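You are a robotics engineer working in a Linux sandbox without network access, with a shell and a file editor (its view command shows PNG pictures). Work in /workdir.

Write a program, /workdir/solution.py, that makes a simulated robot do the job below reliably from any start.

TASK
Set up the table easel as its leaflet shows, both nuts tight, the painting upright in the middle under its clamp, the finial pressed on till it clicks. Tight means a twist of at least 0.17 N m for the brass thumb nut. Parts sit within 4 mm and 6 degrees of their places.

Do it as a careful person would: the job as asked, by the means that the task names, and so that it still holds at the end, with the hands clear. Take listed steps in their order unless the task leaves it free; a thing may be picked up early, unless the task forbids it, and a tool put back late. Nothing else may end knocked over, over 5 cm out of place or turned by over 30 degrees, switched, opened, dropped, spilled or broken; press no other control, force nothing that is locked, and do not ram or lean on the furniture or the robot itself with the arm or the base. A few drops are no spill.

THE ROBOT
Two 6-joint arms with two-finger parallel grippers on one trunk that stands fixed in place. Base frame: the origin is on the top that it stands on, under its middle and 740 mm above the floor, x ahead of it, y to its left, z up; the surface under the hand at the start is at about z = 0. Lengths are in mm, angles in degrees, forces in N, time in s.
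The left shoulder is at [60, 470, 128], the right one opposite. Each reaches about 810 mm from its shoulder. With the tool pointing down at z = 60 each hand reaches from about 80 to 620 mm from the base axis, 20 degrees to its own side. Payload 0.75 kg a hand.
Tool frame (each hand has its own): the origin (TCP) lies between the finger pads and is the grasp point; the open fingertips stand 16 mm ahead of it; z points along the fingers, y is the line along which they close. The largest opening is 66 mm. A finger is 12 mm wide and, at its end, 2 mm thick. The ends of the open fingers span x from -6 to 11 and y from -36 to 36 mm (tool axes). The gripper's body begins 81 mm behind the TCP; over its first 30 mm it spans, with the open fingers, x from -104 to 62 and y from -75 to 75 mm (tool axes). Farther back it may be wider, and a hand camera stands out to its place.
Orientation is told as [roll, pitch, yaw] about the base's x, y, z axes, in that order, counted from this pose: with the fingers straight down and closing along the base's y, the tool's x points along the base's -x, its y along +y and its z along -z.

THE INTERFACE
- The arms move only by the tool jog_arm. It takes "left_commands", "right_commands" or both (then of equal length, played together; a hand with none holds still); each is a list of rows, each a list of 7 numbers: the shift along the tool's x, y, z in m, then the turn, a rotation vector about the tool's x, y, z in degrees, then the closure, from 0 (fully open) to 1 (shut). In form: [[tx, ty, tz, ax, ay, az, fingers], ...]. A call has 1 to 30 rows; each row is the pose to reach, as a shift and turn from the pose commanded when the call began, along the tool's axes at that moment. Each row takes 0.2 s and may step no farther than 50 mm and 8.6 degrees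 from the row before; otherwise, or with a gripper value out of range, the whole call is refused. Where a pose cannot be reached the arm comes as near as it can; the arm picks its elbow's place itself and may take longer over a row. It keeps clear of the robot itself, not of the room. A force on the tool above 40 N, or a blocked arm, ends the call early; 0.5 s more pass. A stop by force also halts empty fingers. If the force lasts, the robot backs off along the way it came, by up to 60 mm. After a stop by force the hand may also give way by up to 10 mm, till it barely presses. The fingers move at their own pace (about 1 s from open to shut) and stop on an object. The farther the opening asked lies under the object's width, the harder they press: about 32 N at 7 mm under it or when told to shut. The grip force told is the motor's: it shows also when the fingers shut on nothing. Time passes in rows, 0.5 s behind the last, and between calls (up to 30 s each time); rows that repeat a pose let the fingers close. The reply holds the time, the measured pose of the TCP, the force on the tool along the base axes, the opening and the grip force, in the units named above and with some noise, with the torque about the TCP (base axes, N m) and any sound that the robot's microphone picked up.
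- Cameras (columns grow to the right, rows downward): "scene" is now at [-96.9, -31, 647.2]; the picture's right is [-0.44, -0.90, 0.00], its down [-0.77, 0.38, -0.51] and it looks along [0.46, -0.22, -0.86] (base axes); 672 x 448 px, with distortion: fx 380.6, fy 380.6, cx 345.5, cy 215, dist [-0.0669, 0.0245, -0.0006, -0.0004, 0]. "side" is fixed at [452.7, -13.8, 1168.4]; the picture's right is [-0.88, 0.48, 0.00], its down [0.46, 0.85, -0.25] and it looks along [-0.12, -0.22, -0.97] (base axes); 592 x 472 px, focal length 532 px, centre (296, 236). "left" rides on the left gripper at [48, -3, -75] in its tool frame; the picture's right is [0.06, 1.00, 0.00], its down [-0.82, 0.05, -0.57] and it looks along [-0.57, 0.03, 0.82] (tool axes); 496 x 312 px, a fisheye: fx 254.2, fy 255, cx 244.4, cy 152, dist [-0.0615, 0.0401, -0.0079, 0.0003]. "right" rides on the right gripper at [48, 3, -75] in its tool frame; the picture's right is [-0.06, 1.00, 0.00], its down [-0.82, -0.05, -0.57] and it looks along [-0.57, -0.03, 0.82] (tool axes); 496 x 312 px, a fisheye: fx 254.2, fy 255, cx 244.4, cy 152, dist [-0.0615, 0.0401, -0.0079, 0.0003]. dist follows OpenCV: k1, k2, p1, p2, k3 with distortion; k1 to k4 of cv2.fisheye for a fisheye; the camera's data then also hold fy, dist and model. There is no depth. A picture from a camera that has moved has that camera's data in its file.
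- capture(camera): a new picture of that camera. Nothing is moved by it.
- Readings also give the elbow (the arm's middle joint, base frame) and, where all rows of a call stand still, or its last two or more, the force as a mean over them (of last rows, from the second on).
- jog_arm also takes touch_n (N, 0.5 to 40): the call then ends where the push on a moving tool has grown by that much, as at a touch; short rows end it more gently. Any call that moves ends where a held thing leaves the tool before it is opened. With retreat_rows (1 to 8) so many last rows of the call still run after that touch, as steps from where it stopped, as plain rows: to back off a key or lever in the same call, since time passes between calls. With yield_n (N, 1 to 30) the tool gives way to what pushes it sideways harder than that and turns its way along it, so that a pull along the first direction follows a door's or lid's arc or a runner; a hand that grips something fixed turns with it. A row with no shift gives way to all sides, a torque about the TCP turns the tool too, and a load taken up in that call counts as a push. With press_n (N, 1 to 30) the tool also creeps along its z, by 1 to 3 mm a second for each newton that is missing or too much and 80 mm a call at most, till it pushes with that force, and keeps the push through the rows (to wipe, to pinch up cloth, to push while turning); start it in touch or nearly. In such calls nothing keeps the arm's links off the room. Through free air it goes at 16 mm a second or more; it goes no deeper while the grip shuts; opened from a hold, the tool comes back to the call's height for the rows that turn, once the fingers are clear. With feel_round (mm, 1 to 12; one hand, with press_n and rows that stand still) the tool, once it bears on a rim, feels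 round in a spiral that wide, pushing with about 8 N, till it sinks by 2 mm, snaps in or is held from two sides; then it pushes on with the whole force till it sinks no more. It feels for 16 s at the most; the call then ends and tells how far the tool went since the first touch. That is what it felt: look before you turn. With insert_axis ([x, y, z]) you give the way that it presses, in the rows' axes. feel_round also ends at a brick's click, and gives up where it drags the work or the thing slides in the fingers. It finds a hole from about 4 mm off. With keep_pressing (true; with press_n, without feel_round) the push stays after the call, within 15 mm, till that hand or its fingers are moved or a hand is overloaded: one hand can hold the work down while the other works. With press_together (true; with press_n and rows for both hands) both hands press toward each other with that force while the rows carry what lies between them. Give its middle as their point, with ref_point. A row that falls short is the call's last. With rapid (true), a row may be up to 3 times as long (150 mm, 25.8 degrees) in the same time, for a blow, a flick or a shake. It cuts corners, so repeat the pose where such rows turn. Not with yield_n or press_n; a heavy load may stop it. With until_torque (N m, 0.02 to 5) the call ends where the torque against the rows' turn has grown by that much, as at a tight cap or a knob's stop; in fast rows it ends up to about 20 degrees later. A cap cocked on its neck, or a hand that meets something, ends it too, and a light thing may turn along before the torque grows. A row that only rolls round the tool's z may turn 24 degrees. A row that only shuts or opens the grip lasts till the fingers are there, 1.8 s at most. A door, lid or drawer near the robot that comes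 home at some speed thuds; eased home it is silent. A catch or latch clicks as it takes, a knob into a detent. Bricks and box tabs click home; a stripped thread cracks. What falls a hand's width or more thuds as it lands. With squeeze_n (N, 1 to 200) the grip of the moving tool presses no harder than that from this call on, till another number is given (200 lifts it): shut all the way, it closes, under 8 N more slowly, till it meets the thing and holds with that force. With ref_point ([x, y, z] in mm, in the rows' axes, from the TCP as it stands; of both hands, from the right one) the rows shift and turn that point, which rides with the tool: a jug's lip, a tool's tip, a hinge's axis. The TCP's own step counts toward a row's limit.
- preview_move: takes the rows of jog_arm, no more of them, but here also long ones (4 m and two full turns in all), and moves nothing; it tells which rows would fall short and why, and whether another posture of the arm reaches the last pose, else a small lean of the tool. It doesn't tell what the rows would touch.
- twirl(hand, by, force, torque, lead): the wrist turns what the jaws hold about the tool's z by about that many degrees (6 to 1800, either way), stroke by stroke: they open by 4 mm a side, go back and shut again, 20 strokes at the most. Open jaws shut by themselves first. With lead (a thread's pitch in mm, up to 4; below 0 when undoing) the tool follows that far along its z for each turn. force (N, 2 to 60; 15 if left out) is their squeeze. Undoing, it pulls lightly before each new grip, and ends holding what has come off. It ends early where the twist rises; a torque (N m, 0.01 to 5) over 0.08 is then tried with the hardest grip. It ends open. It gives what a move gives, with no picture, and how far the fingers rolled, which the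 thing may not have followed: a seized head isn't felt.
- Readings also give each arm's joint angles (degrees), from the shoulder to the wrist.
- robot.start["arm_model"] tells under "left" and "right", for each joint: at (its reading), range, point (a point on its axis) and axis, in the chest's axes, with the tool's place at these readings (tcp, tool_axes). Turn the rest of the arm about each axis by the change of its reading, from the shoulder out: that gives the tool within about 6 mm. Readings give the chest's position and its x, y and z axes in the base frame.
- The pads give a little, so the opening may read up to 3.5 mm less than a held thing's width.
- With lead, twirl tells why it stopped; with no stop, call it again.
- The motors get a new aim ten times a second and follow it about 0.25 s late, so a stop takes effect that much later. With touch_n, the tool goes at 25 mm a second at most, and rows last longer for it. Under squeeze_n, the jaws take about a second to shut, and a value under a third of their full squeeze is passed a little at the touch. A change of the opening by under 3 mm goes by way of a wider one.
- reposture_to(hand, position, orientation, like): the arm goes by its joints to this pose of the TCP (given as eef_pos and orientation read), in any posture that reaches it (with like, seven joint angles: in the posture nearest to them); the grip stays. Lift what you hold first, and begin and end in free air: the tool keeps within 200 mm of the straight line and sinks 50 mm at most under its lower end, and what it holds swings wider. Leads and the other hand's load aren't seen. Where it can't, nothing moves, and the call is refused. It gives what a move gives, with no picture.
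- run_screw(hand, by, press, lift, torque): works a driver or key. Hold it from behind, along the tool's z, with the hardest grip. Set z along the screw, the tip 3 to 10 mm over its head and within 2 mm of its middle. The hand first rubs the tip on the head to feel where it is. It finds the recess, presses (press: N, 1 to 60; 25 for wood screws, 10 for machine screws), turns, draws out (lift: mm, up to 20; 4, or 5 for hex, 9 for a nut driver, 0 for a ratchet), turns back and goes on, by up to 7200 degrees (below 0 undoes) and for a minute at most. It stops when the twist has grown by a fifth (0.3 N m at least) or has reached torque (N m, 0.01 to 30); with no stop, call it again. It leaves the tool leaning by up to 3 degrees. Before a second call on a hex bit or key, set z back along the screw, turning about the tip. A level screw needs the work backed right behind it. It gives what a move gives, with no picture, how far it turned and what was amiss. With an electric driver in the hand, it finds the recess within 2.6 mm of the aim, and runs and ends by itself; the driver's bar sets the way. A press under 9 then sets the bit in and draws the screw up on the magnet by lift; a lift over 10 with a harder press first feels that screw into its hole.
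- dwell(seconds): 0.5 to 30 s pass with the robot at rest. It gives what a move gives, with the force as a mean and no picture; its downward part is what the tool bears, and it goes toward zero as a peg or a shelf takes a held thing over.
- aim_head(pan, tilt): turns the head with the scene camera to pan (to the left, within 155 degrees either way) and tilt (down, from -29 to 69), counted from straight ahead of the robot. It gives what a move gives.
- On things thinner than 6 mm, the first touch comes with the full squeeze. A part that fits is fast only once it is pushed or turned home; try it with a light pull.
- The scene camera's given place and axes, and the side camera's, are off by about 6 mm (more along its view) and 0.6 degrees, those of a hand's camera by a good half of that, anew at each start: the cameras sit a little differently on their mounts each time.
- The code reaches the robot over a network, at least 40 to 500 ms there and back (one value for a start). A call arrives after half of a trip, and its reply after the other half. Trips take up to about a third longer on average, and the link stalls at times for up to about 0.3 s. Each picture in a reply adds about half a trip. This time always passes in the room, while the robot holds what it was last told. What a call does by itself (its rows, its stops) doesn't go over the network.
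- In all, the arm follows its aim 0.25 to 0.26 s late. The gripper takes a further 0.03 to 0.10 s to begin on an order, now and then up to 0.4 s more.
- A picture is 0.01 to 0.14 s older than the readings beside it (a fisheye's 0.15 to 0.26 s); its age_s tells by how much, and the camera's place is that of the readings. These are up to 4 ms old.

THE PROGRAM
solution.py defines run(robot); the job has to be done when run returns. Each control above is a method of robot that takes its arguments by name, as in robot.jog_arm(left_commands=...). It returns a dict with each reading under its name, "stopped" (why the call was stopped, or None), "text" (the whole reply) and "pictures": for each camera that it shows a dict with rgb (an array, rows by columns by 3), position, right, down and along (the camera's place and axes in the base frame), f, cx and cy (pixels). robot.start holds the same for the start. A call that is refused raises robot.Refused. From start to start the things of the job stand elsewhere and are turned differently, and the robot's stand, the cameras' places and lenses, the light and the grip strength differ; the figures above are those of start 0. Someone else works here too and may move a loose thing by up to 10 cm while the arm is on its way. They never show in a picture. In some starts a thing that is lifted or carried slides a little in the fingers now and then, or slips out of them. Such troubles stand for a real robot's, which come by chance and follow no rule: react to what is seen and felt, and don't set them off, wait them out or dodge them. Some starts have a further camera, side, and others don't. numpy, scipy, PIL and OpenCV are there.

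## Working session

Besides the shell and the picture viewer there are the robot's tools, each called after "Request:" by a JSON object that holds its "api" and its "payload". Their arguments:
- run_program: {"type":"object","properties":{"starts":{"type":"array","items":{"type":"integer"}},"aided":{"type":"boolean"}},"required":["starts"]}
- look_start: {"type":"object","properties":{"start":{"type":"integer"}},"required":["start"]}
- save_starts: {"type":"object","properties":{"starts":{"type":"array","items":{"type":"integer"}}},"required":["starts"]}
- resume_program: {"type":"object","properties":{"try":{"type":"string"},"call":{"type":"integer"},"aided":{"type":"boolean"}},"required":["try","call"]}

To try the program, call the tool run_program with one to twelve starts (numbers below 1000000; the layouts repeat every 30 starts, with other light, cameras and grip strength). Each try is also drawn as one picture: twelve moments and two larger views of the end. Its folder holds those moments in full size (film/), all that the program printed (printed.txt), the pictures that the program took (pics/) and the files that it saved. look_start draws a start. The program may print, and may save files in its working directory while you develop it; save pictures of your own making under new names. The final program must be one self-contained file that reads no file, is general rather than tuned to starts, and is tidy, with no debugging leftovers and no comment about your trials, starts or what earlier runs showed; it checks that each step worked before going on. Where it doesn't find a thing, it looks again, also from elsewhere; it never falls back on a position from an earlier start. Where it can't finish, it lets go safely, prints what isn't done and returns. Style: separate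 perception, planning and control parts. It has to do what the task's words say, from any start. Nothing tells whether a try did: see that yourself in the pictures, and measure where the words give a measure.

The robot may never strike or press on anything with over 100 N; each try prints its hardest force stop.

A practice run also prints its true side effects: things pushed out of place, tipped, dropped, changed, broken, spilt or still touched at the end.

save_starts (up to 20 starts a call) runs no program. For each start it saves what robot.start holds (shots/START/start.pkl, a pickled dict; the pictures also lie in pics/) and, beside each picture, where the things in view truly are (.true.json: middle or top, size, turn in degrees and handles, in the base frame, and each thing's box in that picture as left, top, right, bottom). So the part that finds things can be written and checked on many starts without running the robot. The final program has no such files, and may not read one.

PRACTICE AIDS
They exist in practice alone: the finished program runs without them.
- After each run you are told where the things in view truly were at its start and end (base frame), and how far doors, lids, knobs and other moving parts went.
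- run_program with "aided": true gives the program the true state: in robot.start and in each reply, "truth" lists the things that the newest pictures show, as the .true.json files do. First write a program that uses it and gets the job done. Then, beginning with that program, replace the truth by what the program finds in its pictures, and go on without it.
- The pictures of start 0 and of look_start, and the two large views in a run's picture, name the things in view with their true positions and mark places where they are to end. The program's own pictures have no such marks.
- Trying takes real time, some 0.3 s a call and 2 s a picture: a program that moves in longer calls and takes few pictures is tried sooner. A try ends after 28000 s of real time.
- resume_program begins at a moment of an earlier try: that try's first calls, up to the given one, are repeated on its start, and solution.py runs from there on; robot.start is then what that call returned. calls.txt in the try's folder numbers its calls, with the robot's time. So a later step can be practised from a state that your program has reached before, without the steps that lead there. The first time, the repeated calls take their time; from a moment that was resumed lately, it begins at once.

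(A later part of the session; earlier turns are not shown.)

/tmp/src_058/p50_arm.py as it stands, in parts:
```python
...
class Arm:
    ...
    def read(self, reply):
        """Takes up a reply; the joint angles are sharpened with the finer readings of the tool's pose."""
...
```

Request:
{"api": "run_program", "payload": {"starts": [631,638,653,657,630,632,633,635,636,639,643,656]}}

```text
start 631: the program ran to its end; ended at 1227 s after 681 calls; force stops 0; side effects: none; picture: runs/058_start631/film.png
truly, at the start (base frame, mm): easel base middle [242.0, -230.0, 28.0], turned -90.0 degrees; easel post middle [336.0, -410.0, 84.0], turned -84.0 degrees; square collar middle [392.0, -129.0, 11.0], turned -105.0 degrees; easel post middle [390.0, -405.0, 84.0], turned -84.0 degrees; square collar middle [375.0, -31.0, 11.0], turned -89.0 degrees; canvas ledge middle [181.0, 13.0, 8.0], turned -99.0 degrees; head rail middle [308.0, 8.0, 7.0], turned -89.0 degrees; easel mast middle [445.0, -399.0, 106.0], turned -84.0 degrees; tulip painting middle [454.0, -27.0, 83.0], turned -107.0 degrees; canvas clamp middle [376.0, 73.0, 10.0], turned -113.0 degrees; water dipper middle [398.0, -504.0, 19.0], turned -84.0 degrees; short round brush middle [241.0, -420.0, 70.0], turned -84.0 degrees; short round brush middle [286.0, -415.0, 70.0], turned -84.0 degrees; brass thumb nut middle [294.0, -526.0, 7.0], turned -27.0 degrees; brass thumb nut middle [175.0, -471.0, 7.0], turned 9.0 degrees; wooden finial middle [348.0, -482.0, 11.0], turned 0.0 degrees
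truly, at the end (base frame, mm): easel base middle [242.0, -230.0, 28.0], turned -90.0 degrees; easel post middle [274.0, -180.0, 105.0], turned -1.0 degrees; square collar middle [267.0, -280.0, 63.0], turned 0.0 degrees; easel post middle [274.0, -280.0, 105.0], turned -1.0 degrees; square collar middle [267.0, -180.0, 63.0], turned -91.0 degrees; canvas ledge middle [259.0, -230.0, 83.0], turned -90.0 degrees; head rail middle [285.0, -230.0, 162.0], turned -90.0 degrees; easel mast middle [289.0, -229.0, 177.0], turned 90.0 degrees; tulip painting middle [264.0, -231.0, 161.0], turned -90.0 degrees; canvas clamp middle [288.0, -229.0, 236.0], turned -90.0 degrees; water dipper middle [189.0, -155.0, 31.0], turned 52.0 degrees; short round brush middle [181.0, -298.0, 70.0], turned -29.0 degrees; short round brush middle [205.0, -326.0, 70.0], turned 142.0 degrees; brass thumb nut middle [288.0, -180.0, 176.0], turned -14.0 degrees; brass thumb nut middle [287.0, -280.0, 176.0], turned 80.0 degrees; wooden finial middle [308.0, -229.0, 276.0], turned 56.0 degrees
Setback: the finial wasn't seen in the fingers
The easel is set up.

start 638: the program ran to its end; ended at 1075 s after 674 calls; force stops 0; side effects: none; picture: runs/058_start638/film.png
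truly, at the start (base frame, mm): easel base middle [329.0, -219.0, 28.0], turned -84.0 degrees; easel post middle [331.0, -403.0, 84.0], turned -87.0 degrees; square collar middle [341.0, 11.0, 11.0], turned -91.0 degrees; easel post middle [386.0, -401.0, 84.0], turned -87.0 degrees; square collar middle [374.0, -66.0, 11.0], turned -102.0 degrees; canvas ledge middle [120.0, -90.0, 8.0], turned -110.0 degrees; head rail middle [249.0, 8.0, 7.0], turned -102.0 degrees; easel mast middle [441.0, -398.0, 106.0], turned -87.0 degrees; tulip painting middle [467.0, 20.0, 83.0], turned -83.0 degrees; canvas clamp middle [355.0, 60.0, 10.0], turned -92.0 degrees; water dipper middle [421.0, -478.0, 19.0], turned -89.0 degrees; short round brush middle [236.0, -408.0, 70.0], turned -87.0 degrees; short round brush middle [281.0, -406.0, 70.0], turned -87.0 degrees; brass thumb nut middle [188.0, -493.0, 7.0], turned -29.0 degrees; brass thumb nut middle [237.0, -524.0, 7.0], turned -23.0 degrees; wooden finial middle [336.0, -508.0, 11.0], turned 6.0 degrees
truly, at the end (base frame, mm): easel base middle [329.0, -219.0, 28.0], turned -84.0 degrees; easel post middle [367.0, -265.0, 105.0], turned 6.0 degrees; square collar middle [349.0, -167.0, 63.0], turned -174.0 degrees; easel post middle [356.0, -166.0, 105.0], turned -84.0 degrees; square collar middle [359.0, -266.0, 63.0], turned -174.0 degrees; canvas ledge middle [346.0, -217.0, 83.0], turned -84.0 degrees; head rail middle [373.0, -215.0, 162.0], turned -84.0 degrees; easel mast middle [376.0, -214.0, 177.0], turned 96.0 degrees; tulip painting middle [351.0, -217.0, 161.0], turned -84.0 degrees; canvas clamp middle [376.0, -215.0, 236.0], turned -84.0 degrees; water dipper middle [269.0, -149.0, 31.0],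 turned 91.0 degrees; short round brush middle [276.0, -293.0, 70.0], turned -61.0 degrees; short round brush middle [303.0, -318.0, 70.0], turned 51.0 degrees; brass thumb nut middle [380.0, -264.0, 176.0], turned -126.0 degrees; brass thumb nut middle [370.0, -165.0, 176.0], turned -135.0 degrees; wooden finial middle [395.0, -212.0, 275.0], turned -84.0 degrees
Setback: stopped in row 1 (right hand): the held thing left the tool; the commanded pose is now the measured one
The easel is set up.

start 653: the program ran to its end; ended at 1206 s after 668 calls; force stops 0; side effects: none; picture: runs/058_start653/film.png
truly, at the start (base frame, mm): easel base middle [256.0, -171.0, 28.0], turned -82.0 degrees; easel post middle [239.0, -358.0, 84.0], turned -93.0 degrees; square collar middle [388.0, -10.0, 11.0], turned -115.0 degrees; easel post middle [294.0, -361.0, 84.0], turned -93.0 degrees; square collar middle [389.0, 82.0, 11.0], turned -60.0 degrees; canvas ledge middle [214.0, 72.0, 8.0], turned -91.0 degrees; head rail middle [285.0, 36.0, 7.0], turned -89.0 degrees; easel mast middle [349.0, -363.0, 106.0], turned -93.0 degrees; tulip painting middle [520.0, 45.0, 83.0], turned -104.0 degrees; canvas clamp middle [413.0, 163.0, 10.0], turned -75.0 degrees; water dipper middle [402.0, -459.0, 19.0], turned -96.0 degrees; short round brush middle [144.0, -354.0, 70.0], turned -93.0 degrees; short round brush middle [189.0, -356.0, 70.0], turned -93.0 degrees; brass thumb nut middle [209.0, -477.0, 7.0], turned -13.0 degrees; brass thumb nut middle [344.0, -477.0, 7.0], turned -9.0 degrees; wooden finial middle [430.0, -324.0, 11.0], turned 23.0 degrees
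truly, at the end (base frame, mm): easel base middle [256.0, -171.0, 28.0], turned -82.0 degrees; easel post middle [281.0, -117.0, 105.0], turned 8.0 degrees; square collar middle [288.0, -217.0, 63.0], turned -172.0 degrees; easel post middle [295.0, -216.0, 105.0], turned 7.0 degrees; square collar middle [273.0, -118.0, 63.0], turned -82.0 degrees; canvas ledge middle [273.0, -168.0, 83.0], turned -82.0 degrees; head rail middle [299.0, -165.0, 162.0], turned -82.0 degrees; easel mast middle [302.0, -165.0, 177.0], turned -82.0 degrees; tulip painting middle [277.0, -166.0, 161.0], turned -82.0 degrees; canvas clamp middle [302.0, -165.0, 236.0], turned -82.0 degrees; water dipper middle [193.0, -104.0, 31.0], turned -98.0 degrees; short round brush middle [206.0, -247.0, 70.0], turned -60.0 degrees; short round brush middle [234.0, -271.0, 70.0], turned -128.0 degrees; brass thumb nut middle [308.0, -214.0, 176.0], turned -121.0 degrees; brass thumb nut middle [294.0, -115.0, 176.0], turned -112.0 degrees; wooden finial middle [321.0, -162.0, 276.0], turned 106.0 degrees
Setback: stopped in row 1 (right hand): the held thing left the tool; the commanded pose is now the measured one
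The easel is set up.

start 657: the program ran to its end; ended at 1105 s after 633 calls; force stops 0; side effects: none; picture: runs/058_start657/film.png
truly, at the start (base frame, mm): easel base middle [261.0, -221.0, 28.0], turned -73.0 degrees; easel post middle [312.0, -411.0, 84.0], turned -86.0 degrees; square collar middle [415.0, -77.0, 11.0], turned -105.0 degrees; easel post middle [367.0, -408.0, 84.0], turned -86.0 degrees; square collar middle [400.0, 16.0, 11.0], turned -84.0 degrees; canvas ledge middle [221.0, 32.0, 8.0], turned -115.0 degrees; head rail middle [321.0, 2.0, 7.0], turned -92.0 degrees; easel mast middle [422.0, -404.0, 106.0], turned -86.0 degrees; tulip painting middle [497.0, -21.0, 83.0], turned -65.0 degrees; canvas clamp middle [379.0, 95.0, 10.0], turned -95.0 degrees; water dipper middle [413.0, -503.0, 19.0], turned -84.0 degrees; short round brush middle [217.0, -418.0, 70.0], turned -86.0 degrees; short round brush middle [262.0, -415.0, 70.0], turned -86.0 degrees; brass thumb nut middle [201.0, -526.0, 7.0], turned -3.0 degrees; brass thumb nut middle [303.0, -503.0, 7.0], turned -8.0 degrees; wooden finial middle [360.0, -527.0, 11.0], turned 23.0 degrees
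truly, at the end (base frame, mm): easel base middle [261.0, -221.0, 28.0], turned -73.0 degrees; easel post middle [277.0, -164.0, 105.0], turned 106.0 degrees; square collar middle [299.0, -262.0, 63.0], turned -163.0 degrees; easel post middle [307.0, -259.0, 105.0], turned -74.0 degrees; square collar middle [270.0, -166.0, 63.0], turned -74.0 degrees; canvas ledge middle [278.0, -216.0, 83.0], turned -73.0 degrees; head rail middle [302.0, -208.0, 162.0], turned -73.0 degrees; easel mast middle [305.0, -208.0, 177.0], turned 107.0 degrees; tulip painting middle [282.0, -215.0, 161.0], turned -73.0 degrees; canvas clamp middle [305.0, -208.0, 237.0], turned -73.0 degrees; water dipper middle [188.0, -165.0, 31.0], turned 97.0 degrees; short round brush middle [223.0, -304.0, 70.0], turned -73.0 degrees; short round brush middle [255.0, -323.0, 70.0], turned 158.0 degrees; brass thumb nut middle [319.0, -255.0, 176.0], turned 93.0 degrees; brass thumb nut middle [290.0, -160.0, 176.0], turned 5.0 degrees; wooden finial middle [324.0, -202.0, 276.0], turned 48.0 degrees
The easel is set up.

start 630: the program ran to its end; ended at 1209 s after 673 calls; force stops 0; side effects: none; picture: runs/058_start630/film.png
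truly, at the start (base frame, mm): easel base middle [280.0, -221.0, 28.0], turned -81.0 degrees; easel post middle [304.0, -411.0, 84.0], turned -86.0 degrees; square collar middle [406.0, -51.0, 11.0], turned -67.0 degrees; easel post middle [359.0, -407.0, 84.0], turned -86.0 degrees; square collar middle [286.0, -63.0, 11.0], turned -126.0 degrees; canvas ledge middle [177.0, 40.0, 8.0], turned -60.0 degrees; head rail middle [302.0, 51.0, 7.0], turned -75.0 degrees; easel mast middle [414.0, -403.0, 106.0], turned -86.0 degrees; tulip painting middle [491.0, -48.0, 83.0], turned -124.0 degrees; canvas clamp middle [427.0, 70.0, 10.0], turned -82.0 degrees; water dipper middle [405.0, -535.0, 19.0], turned -84.0 degrees; short round brush middle [209.0, -418.0, 70.0], turned -86.0 degrees; short round brush middle [254.0, -414.0, 70.0], turned -86.0 degrees; brass thumb nut middle [325.0, -536.0, 7.0], turned 5.0 degrees; brass thumb nut middle [217.0, -507.0, 7.0], turned -15.0 degrees; wooden finial middle [341.0, -493.0, 11.0], turned 0.0 degrees
truly, at the end (base frame, mm): easel base middle [280.0, -221.0, 28.0], turned -81.0 degrees; easel post middle [304.0, -166.0, 105.0], turned 9.0 degrees; square collar middle [297.0, -167.0, 63.0], turned -81.0 degrees; easel post middle [319.0, -265.0, 105.0], turned -82.0 degrees; square collar middle [311.0, -266.0, 63.0], turned -172.0 degrees; canvas ledge middle [297.0, -218.0, 83.0], turned -81.0 degrees; head rail middle [323.0, -214.0, 162.0], turned -82.0 degrees; easel mast middle [326.0, -214.0, 177.0], turned -82.0 degrees; tulip painting middle [302.0, -218.0, 161.0], turned -81.0 degrees; canvas clamp middle [326.0, -214.0, 236.0], turned -82.0 degrees; water dipper middle [216.0, -154.0, 31.0], turned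 52.0 degrees; short round brush middle [230.0, -297.0, 70.0], turned 53.0 degrees; short round brush middle [258.0, -321.0, 70.0], turned 150.0 degrees; brass thumb nut middle [318.0, -164.0, 176.0], turned -10.0 degrees; brass thumb nut middle [333.0, -263.0, 176.0], turned 96.0 degrees; wooden finial middle [345.0, -211.0, 276.0], turned -68.0 degrees
The easel is set up.

start 632: the program ran to its end; ended at 1074 s after 632 calls; force stops 0; side effects: none; picture: runs/058_start632/film.png
truly, at the start (base frame, mm): easel base middle [261.0, -224.0, 28.0], turned -84.0 degrees; easel post middle [338.0, -398.0, 84.0], turned -89.0 degrees; square collar middle [351.0, -59.0, 11.0], turned -111.0 degrees; easel post middle [393.0, -397.0, 84.0], turned -89.0 degrees; square collar middle [303.0, -51.0, 11.0], turned -103.0 degrees; canvas ledge middle [162.0, 0.0, 8.0], turned -109.0 degrees; head rail middle [275.0, 50.0, 7.0], turned -83.0 degrees; easel mast middle [448.0, -395.0, 106.0], turned -89.0 degrees; tulip painting middle [453.0, -41.0, 83.0], turned -78.0 degrees; canvas clamp middle [363.0, 103.0, 10.0], turned -79.0 degrees; water dipper middle [496.0, -494.0, 19.0], turned -119.0 degrees; short round brush middle [243.0, -400.0, 70.0], turned -89.0 degrees; short round brush middle [288.0, -399.0, 70.0], turned -89.0 degrees; brass thumb nut middle [216.0, -469.0, 7.0], turned -22.0 degrees; brass thumb nut middle [279.0, -510.0, 7.0], turned 2.0 degrees; wooden finial middle [386.0, -476.0, 11.0], turned 21.0 degrees
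truly, at the end (base frame, mm): easel base middle [261.0, -224.0, 28.0], turned -84.0 degrees; easel post middle [298.0, -271.0, 105.0], turned -175.0 degrees; square collar middle [281.0, -172.0, 63.0], turned 95.0 degrees; easel post middle [288.0, -172.0, 105.0], turned -86.0 degrees; square collar middle [291.0, -272.0, 63.0], turned -175.0 degrees; canvas ledge middle [278.0, -223.0, 83.0], turned -84.0 degrees; head rail middle [304.0, -220.0, 162.0], turned -85.0 degrees; easel mast middle [307.0, -220.0, 177.0], turned 95.0 degrees; tulip painting middle [283.0, -222.0, 161.0], turned -85.0 degrees; canvas clamp middle [306.0, -220.0, 237.0], turned -85.0 degrees; water dipper middle [201.0, -155.0, 31.0], turned 43.0 degrees; short round brush middle [207.0, -298.0, 70.0], turned -76.0 degrees; short round brush middle [234.0, -324.0, 70.0], turned 21.0 degrees; brass thumb nut middle [311.0, -270.0, 176.0], turned -103.0 degrees; brass thumb nut middle [301.0, -170.0, 176.0], turned 26.0 degrees; wooden finial middle [325.0, -218.0, 276.0], turned 72.0 degrees
Setback: the nut isn't where it was seen
The easel is set up.

start 633: the program ran to its end; ended at 1064 s after 680 calls; force stops 0; side effects: none; picture: runs/058_start633/film.png
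truly, at the start (base frame, mm): easel base middle [321.0, -217.0, 28.0], turned -80.0 degrees; easel post middle [300.0, -411.0, 84.0], turned -88.0 degrees; square collar middle [342.0, -40.0, 11.0], turned -98.0 degrees; easel post middle [355.0, -409.0, 84.0], turned -88.0 degrees; square collar middle [411.0, -38.0, 11.0], turned -66.0 degrees; canvas ledge middle [155.0, 23.0, 8.0], turned -56.0 degrees; head rail middle [276.0, 12.0, 7.0], turned -109.0 degrees; easel mast middle [410.0, -407.0, 106.0], turned -88.0 degrees; tulip painting middle [492.0, -15.0, 83.0], turned -105.0 degrees; canvas clamp middle [387.0, 66.0, 10.0], turned -91.0 degrees; water dipper middle [433.0, -531.0, 19.0], turned -87.0 degrees; short round brush middle [205.0, -414.0, 70.0], turned -88.0 degrees; short round brush middle [250.0, -412.0, 70.0], turned -88.0 degrees; brass thumb nut middle [188.0, -509.0, 7.0], turned 6.0 degrees; brass thumb nut middle [285.0, -499.0, 7.0], turned -9.0 degrees; wooden finial middle [346.0, -484.0, 11.0], turned -14.0 degrees
truly, at the end (base frame, mm): easel base middle [322.0, -217.0, 28.0], turned -80.0 degrees; easel post middle [362.0, -261.0, 105.0], turned 9.0 degrees; square collar middle [354.0, -262.0, 63.0], turned -170.0 degrees; easel post middle [345.0, -162.0, 105.0], turned -82.0 degrees; square collar middle [337.0, -163.0, 63.0], turned -81.0 degrees; canvas ledge middle [338.0, -214.0, 83.0], turned -80.0 degrees; head rail middle [364.0, -210.0, 162.0], turned -80.0 degrees; easel mast middle [367.0, -209.0, 177.0], turned -80.0 degrees; tulip painting middle [343.0, -213.0, 161.0], turned -80.0 degrees; canvas clamp middle [366.0, -210.0, 237.0], turned -80.0 degrees; water dipper middle [257.0, -151.0, 31.0],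 turned 72.0 degrees; short round brush middle [274.0, -294.0, 70.0], turned 62.0 degrees; short round brush middle [302.0, -318.0, 70.0], turned 57.0 degrees; brass thumb nut middle [374.0, -258.0, 176.0], turned 137.0 degrees; brass thumb nut middle [357.0, -160.0, 176.0], turned -5.0 degrees; wooden finial middle [385.0, -206.0, 276.0], turned -65.0 degrees
Setback: stopped in row 1 (right hand): the held thing left the tool; the commanded pose is now the measured one
Setback: the finial isn't where it was seen
The easel is set up.

start 635: the program ran to its end; ended at 1168 s after 639 calls; force stops 0; side effects: none; picture: runs/058_start635/film.png
truly, at the start (base frame, mm): easel base middle [249.0, -228.0, 28.0], turned -84.0 degrees; easel post middle [321.0, -411.0, 84.0], turned -93.0 degrees; square collar middle [355.0, -51.0, 11.0], turned -87.0 degrees; easel post middle [376.0, -414.0, 84.0], turned -93.0 degrees; square collar middle [371.0, 11.0, 11.0], turned -80.0 degrees; canvas ledge middle [164.0, 32.0, 8.0], turned -100.0 degrees; head rail middle [277.0, 11.0, 7.0], turned -105.0 degrees; easel mast middle [431.0, -416.0, 106.0], turned -93.0 degrees; tulip painting middle [455.0, -15.0, 83.0], turned -102.0 degrees; canvas clamp middle [379.0, 107.0, 10.0], turned -99.0 degrees; water dipper middle [319.0, -545.0, 19.0], turned -116.0 degrees; short round brush middle [227.0, -407.0, 70.0], turned -93.0 degrees; short round brush middle [272.0, -409.0, 70.0], turned -93.0 degrees; brass thumb nut middle [181.0, -477.0, 7.0], turned 7.0 degrees; brass thumb nut middle [232.0, -492.0, 7.0], turned -14.0 degrees; wooden finial middle [275.0, -489.0, 11.0], turned -3.0 degrees
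truly, at the end (base frame, mm): easel base middle [249.0, -228.0, 28.0], turned -84.0 degrees; easel post middle [276.0, -175.0, 105.0], turned 4.0 degrees; square collar middle [279.0, -275.0, 63.0], turned -84.0 degrees; easel post middle [286.0, -274.0, 105.0], turned -85.0 degrees; square collar middle [269.0, -176.0, 63.0], turned -85.0 degrees; canvas ledge middle [266.0, -226.0, 83.0], turned -84.0 degrees; head rail middle [292.0, -224.0, 162.0], turned -84.0 degrees; easel mast middle [295.0, -223.0, 177.0], turned -84.0 degrees; tulip painting middle [270.0, -226.0, 161.0], turned -84.0 degrees; canvas clamp middle [294.0, -223.0, 237.0], turned -84.0 degrees; water dipper middle [188.0, -158.0, 31.0], turned 17.0 degrees; short round brush middle [195.0, -301.0, 70.0], turned -84.0 degrees; short round brush middle [223.0, -327.0, 70.0], turned -92.0 degrees; brass thumb nut middle [299.0, -273.0, 176.0], turned 136.0 degrees; brass thumb nut middle [289.0, -174.0, 176.0], turned 18.0 degrees; wooden finial middle [313.0, -221.0, 276.0], turned -42.0 degrees
The easel is set up.

start 636: the program ran to its end; ended at 728 s after 243 calls; force stops 0; side effects: none; picture: runs/058_start636/film.png
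truly, at the start (base frame, mm): easel base middle [310.0, -233.0, 28.0], turned -92.0 degrees; easel post middle [344.0, -419.0, 84.0], turned -89.0 degrees; square collar middle [399.0, -76.0, 11.0], turned -115.0 degrees; easel post middle [399.0, -418.0, 84.0], turned -89.0 degrees; square collar middle [257.0, -65.0, 11.0], turned -82.0 degrees; canvas ledge middle [152.0, -118.0, 8.0], turned -71.0 degrees; head rail middle [295.0, 34.0, 7.0], turned -106.0 degrees; easel mast middle [454.0, -418.0, 106.0], turned -89.0 degrees; tulip painting middle [467.0, -15.0, 83.0], turned -85.0 degrees; canvas clamp middle [409.0, 86.0, 10.0], turned -95.0 degrees; water dipper middle [406.0, -526.0, 19.0], turned -57.0 degrees; short round brush middle [249.0, -420.0, 70.0], turned -89.0 degrees; short round brush middle [294.0, -419.0, 70.0], turned -89.0 degrees; brass thumb nut middle [181.0, -491.0, 7.0], turned -21.0 degrees; brass thumb nut middle [248.0, -509.0, 7.0], turned -23.0 degrees; wooden finial middle [338.0, -526.0, 11.0], turned 7.0 degrees
truly, at the end (base frame, mm): easel base middle [310.0, -233.0, 28.0], turned -92.0 degrees; easel post middle [344.0, -184.0, 105.0], turned 178.0 degrees; square collar middle [334.0, -284.0, 63.0], turned -91.0 degrees; easel post middle [342.0, -284.0, 105.0], turned -91.0 degrees; square collar middle [336.0, -184.0, 63.0], turned 179.0 degrees; canvas ledge middle [208.0, -155.0, 19.0], turned -92.0 degrees; head rail middle [295.0, 34.0, 7.0], turned -106.0 degrees; easel mast middle [454.0, -418.0, 106.0], turned -89.0 degrees; tulip painting middle [467.0, -15.0, 83.0], turned -85.0 degrees; canvas clamp middle [409.0, 86.0, 10.0], turned -95.0 degrees; water dipper middle [406.0, -526.0, 19.0], turned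 -57.0 degrees; short round brush middle [249.0, -420.0, 70.0], turned -89.0 degrees; short round brush middle [294.0, -419.0, 70.0], turned -89.0 degrees; brass thumb nut middle [181.0, -491.0, 7.0], turned -21.0 degrees; brass thumb nut middle [248.0, -509.0, 7.0], turned -23.0 degrees; wooden finial middle [338.0, -526.0, 11.0], turned 7.0 degrees
Setback: stopped in row 11 (right hand): the held thing left the tool; the commanded pose is now the measured one
Setback: the ledge isn't where it was seen
Setback: no grasp was found
Setback: the ledge isn't where it was seen
Setback: the ledge isn't where it was seen
Setback: the ledge isn't where it was seen
Setback: no grasp was found
Setback: no grasp was found
Not done: ledge, head rail, left nut, right nut, mast, painting, clamp, finial, dipper, red brush, blue brush

start 639: the program ran to its end; ended at 1037 s after 629 calls; force stops 0; side effects: none; picture: runs/058_start639/film.png
truly, at the start (base frame, mm): easel base middle [339.0, -219.0, 28.0], turned -89.0 degrees; easel post middle [276.0, -395.0, 84.0], turned -93.0 degrees; square collar middle [496.0, -164.0, 11.0], turned -87.0 degrees; easel post middle [331.0, -398.0, 84.0], turned -93.0 degrees; square collar middle [412.0, -24.0, 11.0], turned -77.0 degrees; canvas ledge middle [210.0, 1.0, 8.0], turned -104.0 degrees; head rail middle [303.0, -1.0, 7.0], turned -91.0 degrees; easel mast middle [386.0, -401.0, 106.0], turned -93.0 degrees; tulip painting middle [519.0, 30.0, 83.0], turned -112.0 degrees; canvas clamp middle [358.0, 113.0, 10.0], turned -67.0 degrees; water dipper middle [463.0, -405.0, 19.0], turned -63.0 degrees; short round brush middle [181.0, -389.0, 70.0], turned -93.0 degrees; short round brush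 middle [226.0, -392.0, 70.0], turned -93.0 degrees; brass thumb nut middle [242.0, -529.0, 7.0], turned 15.0 degrees; brass thumb nut middle [182.0, -501.0, 7.0], turned 12.0 degrees; wooden finial middle [435.0, -466.0, 11.0], turned -8.0 degrees
truly, at the end (base frame, mm): easel base middle [339.0, -219.0, 28.0], turned -89.0 degrees; easel post middle [371.0, -168.0, 105.0], turned 90.0 degrees; square collar middle [365.0, -268.0, 63.0], turned -179.0 degrees; easel post middle [373.0, -268.0, 105.0], turned -90.0 degrees; square collar middle [363.0, -168.0, 63.0], turned -89.0 degrees; canvas ledge middle [357.0, -218.0, 83.0], turned -89.0 degrees; head rail middle [383.0, -218.0, 162.0], turned -89.0 degrees; easel mast middle [386.0, -218.0, 177.0], turned -89.0 degrees; tulip painting middle [362.0, -218.0, 161.0], turned -89.0 degrees; canvas clamp middle [386.0, -217.0, 236.0], turned -89.0 degrees; water dipper middle [285.0, -145.0, 31.0], turned -17.0 degrees; short round brush middle [280.0, -288.0, 70.0], turned 54.0 degrees; short round brush middle [305.0, -315.0, 70.0], turned 68.0 degrees; brass thumb nut middle [384.0, -168.0, 176.0], turned -104.0 degrees; brass thumb nut middle [386.0, -268.0, 176.0], turned 108.0 degrees; wooden finial middle [405.0, -217.0, 276.0], turned -38.0 degrees
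Setback: the fingers didn't get down to the clamp
The easel is set up.

start 643: the program ran to its end; ended at 1057 s after 635 calls; force stops 0; side effects: none; picture: runs/058_start643/film.png
truly, at the start (base frame, mm): easel base middle [260.0, -155.0, 28.0], turned -88.0 degrees; easel post middle [256.0, -345.0, 84.0], turned -96.0 degrees; square collar middle [378.0, -108.0, 11.0], turned -88.0 degrees; easel post middle [311.0, -350.0, 84.0], turned -96.0 degrees; square collar middle [380.0, -16.0, 11.0], turned -81.0 degrees; canvas ledge middle [200.0, 92.0, 8.0], turned -59.0 degrees; head rail middle [301.0, 78.0, 7.0], turned -96.0 degrees; easel mast middle [366.0, -355.0, 106.0], turned -96.0 degrees; tulip painting middle [456.0, -42.0, 83.0], turned -109.0 degrees; canvas clamp middle [434.0, 115.0, 10.0], turned -122.0 degrees; water dipper middle [399.0, -453.0, 19.0], turned -105.0 degrees; short round brush middle [162.0, -335.0, 70.0], turned -96.0 degrees; short round brush middle [207.0, -340.0, 70.0], turned -96.0 degrees; brass thumb nut middle [176.0, -465.0, 7.0], turned -30.0 degrees; brass thumb nut middle [248.0, -461.0, 7.0], turned -17.0 degrees; wooden finial middle [440.0, -319.0, 11.0], turned -16.0 degrees
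truly, at the end (base frame, mm): easel base middle [260.0, -155.0, 28.0], turned -88.0 degrees; easel post middle [291.0, -104.0, 105.0], turned -180.0 degrees; square collar middle [287.0, -204.0, 63.0], turned -179.0 degrees; easel post middle [294.0, -204.0, 105.0], turned 1.0 degrees; square collar middle [284.0, -104.0, 63.0], turned -179.0 degrees; canvas ledge middle [278.0, -154.0, 83.0], turned -88.0 degrees; head rail middle [303.0, -154.0, 162.0], turned -88.0 degrees; easel mast middle [306.0, -153.0, 177.0], turned 92.0 degrees; tulip painting middle [282.0, -154.0, 161.0], turned -88.0 degrees; canvas clamp middle [306.0, -153.0, 237.0], turned -88.0 degrees; water dipper middle [206.0, -82.0, 31.0], turned 54.0 degrees; short round brush middle [202.0, -225.0, 70.0], turned -66.0 degrees; short round brush middle [227.0, -252.0, 70.0], turned -126.0 degrees; brass thumb nut middle [307.0, -203.0, 176.0], turned -159.0 degrees; brass thumb nut middle [304.0, -104.0, 176.0], turned 18.0 degrees; wooden finial middle [325.0, -153.0, 276.0], turned -53.0 degrees
The easel is set up.

start 656: the program ran to its end; ended at 1311 s after 693 calls; force stops 0; side effects: none; picture: runs/058_start656/film.png
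truly, at the start (base frame, mm): easel base middle [329.0, -222.0, 28.0], turned -85.0 degrees; easel post middle [357.0, -397.0, 84.0], turned -93.0 degrees; square collar middle [482.0, -154.0, 11.0], turned -72.0 degrees; easel post middle [412.0, -400.0, 84.0], turned -93.0 degrees; square collar middle [374.0, 25.0, 11.0], turned -88.0 degrees; canvas ledge middle [219.0, 32.0, 8.0], turned -67.0 degrees; head rail middle [317.0, 11.0, 7.0], turned -96.0 degrees; easel mast middle [467.0, -403.0, 106.0], turned -93.0 degrees; tulip painting middle [457.0, -7.0, 83.0], turned -91.0 degrees; canvas clamp middle [386.0, 109.0, 10.0], turned -75.0 degrees; water dipper middle [414.0, -525.0, 19.0], turned -90.0 degrees; short round brush middle [262.0, -392.0, 70.0], turned -93.0 degrees; short round brush middle [307.0, -395.0, 70.0], turned -93.0 degrees; brass thumb nut middle [194.0, -373.0, 7.0], turned -10.0 degrees; brass thumb nut middle [171.0, -421.0, 7.0], turned 3.0 degrees; wooden finial middle [437.0, -463.0, 11.0], turned 2.0 degrees
truly, at the end (base frame, mm): easel base middle [324.0, -217.0, 28.0], turned -89.0 degrees; easel post middle [358.0, -266.0, 105.0], turned -179.0 degrees; square collar middle [350.0, -266.0, 63.0], turned -89.0 degrees; easel post middle [355.0, -167.0, 105.0], turned -89.0 degrees; square collar middle [348.0, -167.0, 63.0], turned -89.0 degrees; canvas ledge middle [342.0, -217.0, 83.0], turned -89.0 degrees; head rail middle [368.0, -216.0, 162.0], turned -88.0 degrees; easel mast middle [371.0, -216.0, 177.0], turned 92.0 degrees; tulip painting middle [347.0, -217.0, 161.0], turned -89.0 degrees; canvas clamp middle [371.0, -216.0, 236.0], turned -88.0 degrees; water dipper middle [270.0, -144.0, 31.0], turned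 54.0 degrees; short round brush middle [266.0, -287.0, 70.0], turned 157.0 degrees; short round brush middle [291.0, -314.0, 70.0], turned 16.0 degrees; brass thumb nut middle [369.0, -166.0, 176.0], turned 146.0 degrees; brass thumb nut middle [371.0, -266.0, 176.0], turned -150.0 degrees; wooden finial middle [391.0, -215.0, 275.0], turned -12.0 degrees
Setback: the red brush isn't where it was seen
The easel is set up.
```

```bash
cd /workdir; cp solution.py /tmp/solution_058.py; ls runs/058_start636 runs/058_start636/film; ls runs/058_start636/pics | grep png | tail -32 | tr '\n' ' '; grep -n "left the tool\|thud" runs/058_start636/calls.txt | cut -c1-200; sed -n '150,153p' runs/058_start636/calls.txt | cut -c1-300
```

```text
runs/058_start636:
calls.txt
film
film.png
pics
printed.txt
solution.py

runs/058_start636/film:
00_0s.png
01_24s.png
02_63s.png
03_89s.png
04_117s.png
05_148s.png
06_199s.png
07_255s.png
08_339s.png
09_431s.png
10_609s.png
11_728s.png
208_right.png 211_right.png 215_left.png 217_left.png 219_left.png 221_left.png 223_left.png 225_left.png 228_left.png 232_right.png 234_right.png 237_right.png 240_right.png 243_right.png 245_right.png 247_right.png 250_right.png 252_right.png 254_right.png 257_right.png 259_right.png 261_right.png 264_right.png 266_right.png 268_right.png 271_right.png 273_right.png 275_right.png 277_right.png 280_right.png 282_right.png 285_right.png 150 241.3 s jog_arm
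151 245.3 s jog_arm
152 248.4 s jog_arm
153 248.5 s capture
```

```bash
cd /workdir && python3 - <<'EOF'
import cv2,numpy as np,glob
fs=sorted(glob.glob('runs/058_start636/pics/*_*.png'))
fs=[f for f in fs if 200<int(f.split('/')[-1][:3])<240]
ims=[]
for f in fs[:8]:
    im=cv2.resize(cv2.imread(f)[::-1,::-1],(420,264)); cv2.putText(im,f.split('/')[-1],(4,16),0,.55,(0,0,255),2); ims.append(im)
ims.append(cv2.resize(cv2.imread('runs/058_start636/film/11_728s.png')[100:330,200:566],(420,264)))
cv2.imwrite('v/a.png',np.vstack([np.hstack(ims[i:i+3]) for i in (0,3,6)]))
EOF
```

```text
(no output)
```

View /workdir/v/a.png

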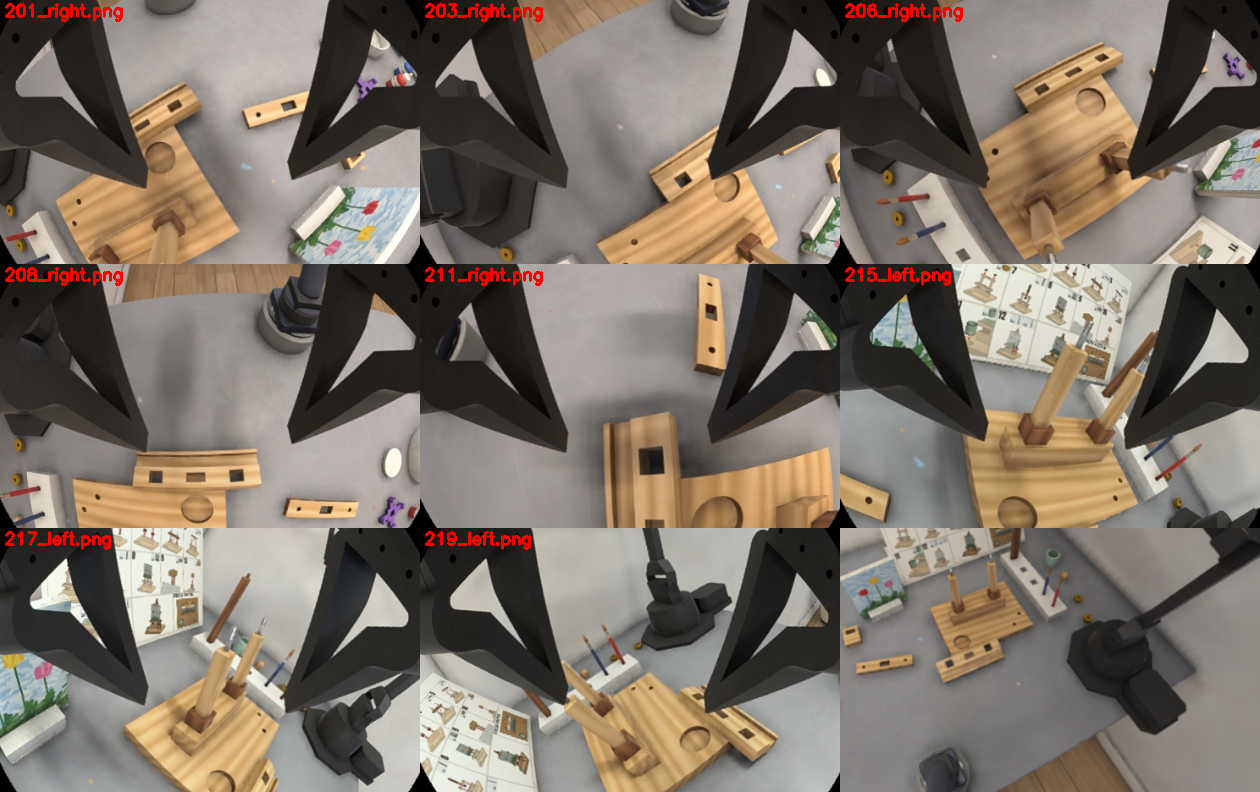

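```bash
cd /workdir && python3 - <<'EOF'
import glob,re,pickle,numpy as np,os
for f in sorted(glob.glob('runs/0[3-9]*/log.txt')):
    step=None; L=open(f).read().splitlines(); pk=None
    for i,l in enumerate(L):
        if 'STEP' in l: step=l.split('STEP')[1]
        if ' picked ' in l: pk=l.split(']')[0]
        if 'reply' in l and ('left the tool' in l or 'thud' in l): print(f[5:-8],step,'picked',pk,l[:75])
EOF
for s in 638 653 633 656 631 639; do python3 - $s <<'EOF'
import sys,re
L=[l.split() for l in open(f'/workdir/runs/058_start{sys.argv[1]}/calls.txt')]
print(sys.argv[1],'previews',[l[0] for l in L if 'preview' in l[-1]],'repost',[l[0] for l in L if 'repost' in l[-1]])
EOF
done
```

```text
035_start104  6 left nut picked [299 520s [405 674s]    reply jog_arm stopped in row 3 (right hand): the held thing l
048_start187  6 left nut picked [309 577s [312 583s]    reply jog_arm stopped in row 9 (right hand): the held thing l
050_start187  12 dipper picked [728 1537s [731 1543s]    reply jog_arm stopped in row 8 (right hand): the held thing 
052_start187  6 left nut picked [311 598s [314 604s]    reply jog_arm heard: thud / stopped in row 10 (right hand): t
052_start187  7 right nut picked [432 810s [446 844s]    reply jog_arm heard: thud
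055_start550  11 finial picked [695 1069s [713 1096s]    reply jog_arm heard: thud
055_start552  4 ledge picked [170 269s [173 275s]    reply jog_arm stopped in row 9 (right hand): the held thing l
055_start557  6 left nut picked [236 402s [318 518s]    reply jog_arm stopped in row 5 (right hand): the held thing l
056_start601  7 right nut picked [348 630s [351 634s]    reply jog_arm stopped in row 1 (right hand): the held thing l
056_start623  6 left nut picked [230 406s [233 413s]    reply jog_arm heard: thud / stopped in row 11 (right hand): t
638 previews ['34', '59', '85', '117', '148', '183', '223', '245', '327', '352', '375', '449', '495', '521', '540', '579', '603', '628', '653'] repost ['1', '3', '322', '345', '442']
653 previews ['30', '72', '97', '135', '167', '182', '217', '254', '339', '362', '431', '467', '514', '534', '564', '595', '620', '646'] repost ['1', '3', '175', '331', '423']
633 previews ['32', '59', '92', '132', '166', '202', '248', '263', '350', '377', '448', '486', '516', '533', '572', '598', '625', '654'] repost ['1', '3', '256', '343', '441']
656 previews ['49', '74', '99', '134', '167', '204', '241', '263', '335', '364', '385', '452', '494', '538', '558', '588', '614', '643', '668'] repost ['1', '3', '328', '445']
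631 previews ['33', '62', '90', '125', '158', '193', '242', '321', '342', '360', '435', '474', '516', '533', '565', '607', '633', '658'] repost ['1', '3', '314', '428']
639 previews ['37', '63', '90', '126', '160', '196', '231', '250', '323', '343', '406', '447', '479', '495', '526', '549', '580', '605'] repost ['1', '3', '315', '399']
```

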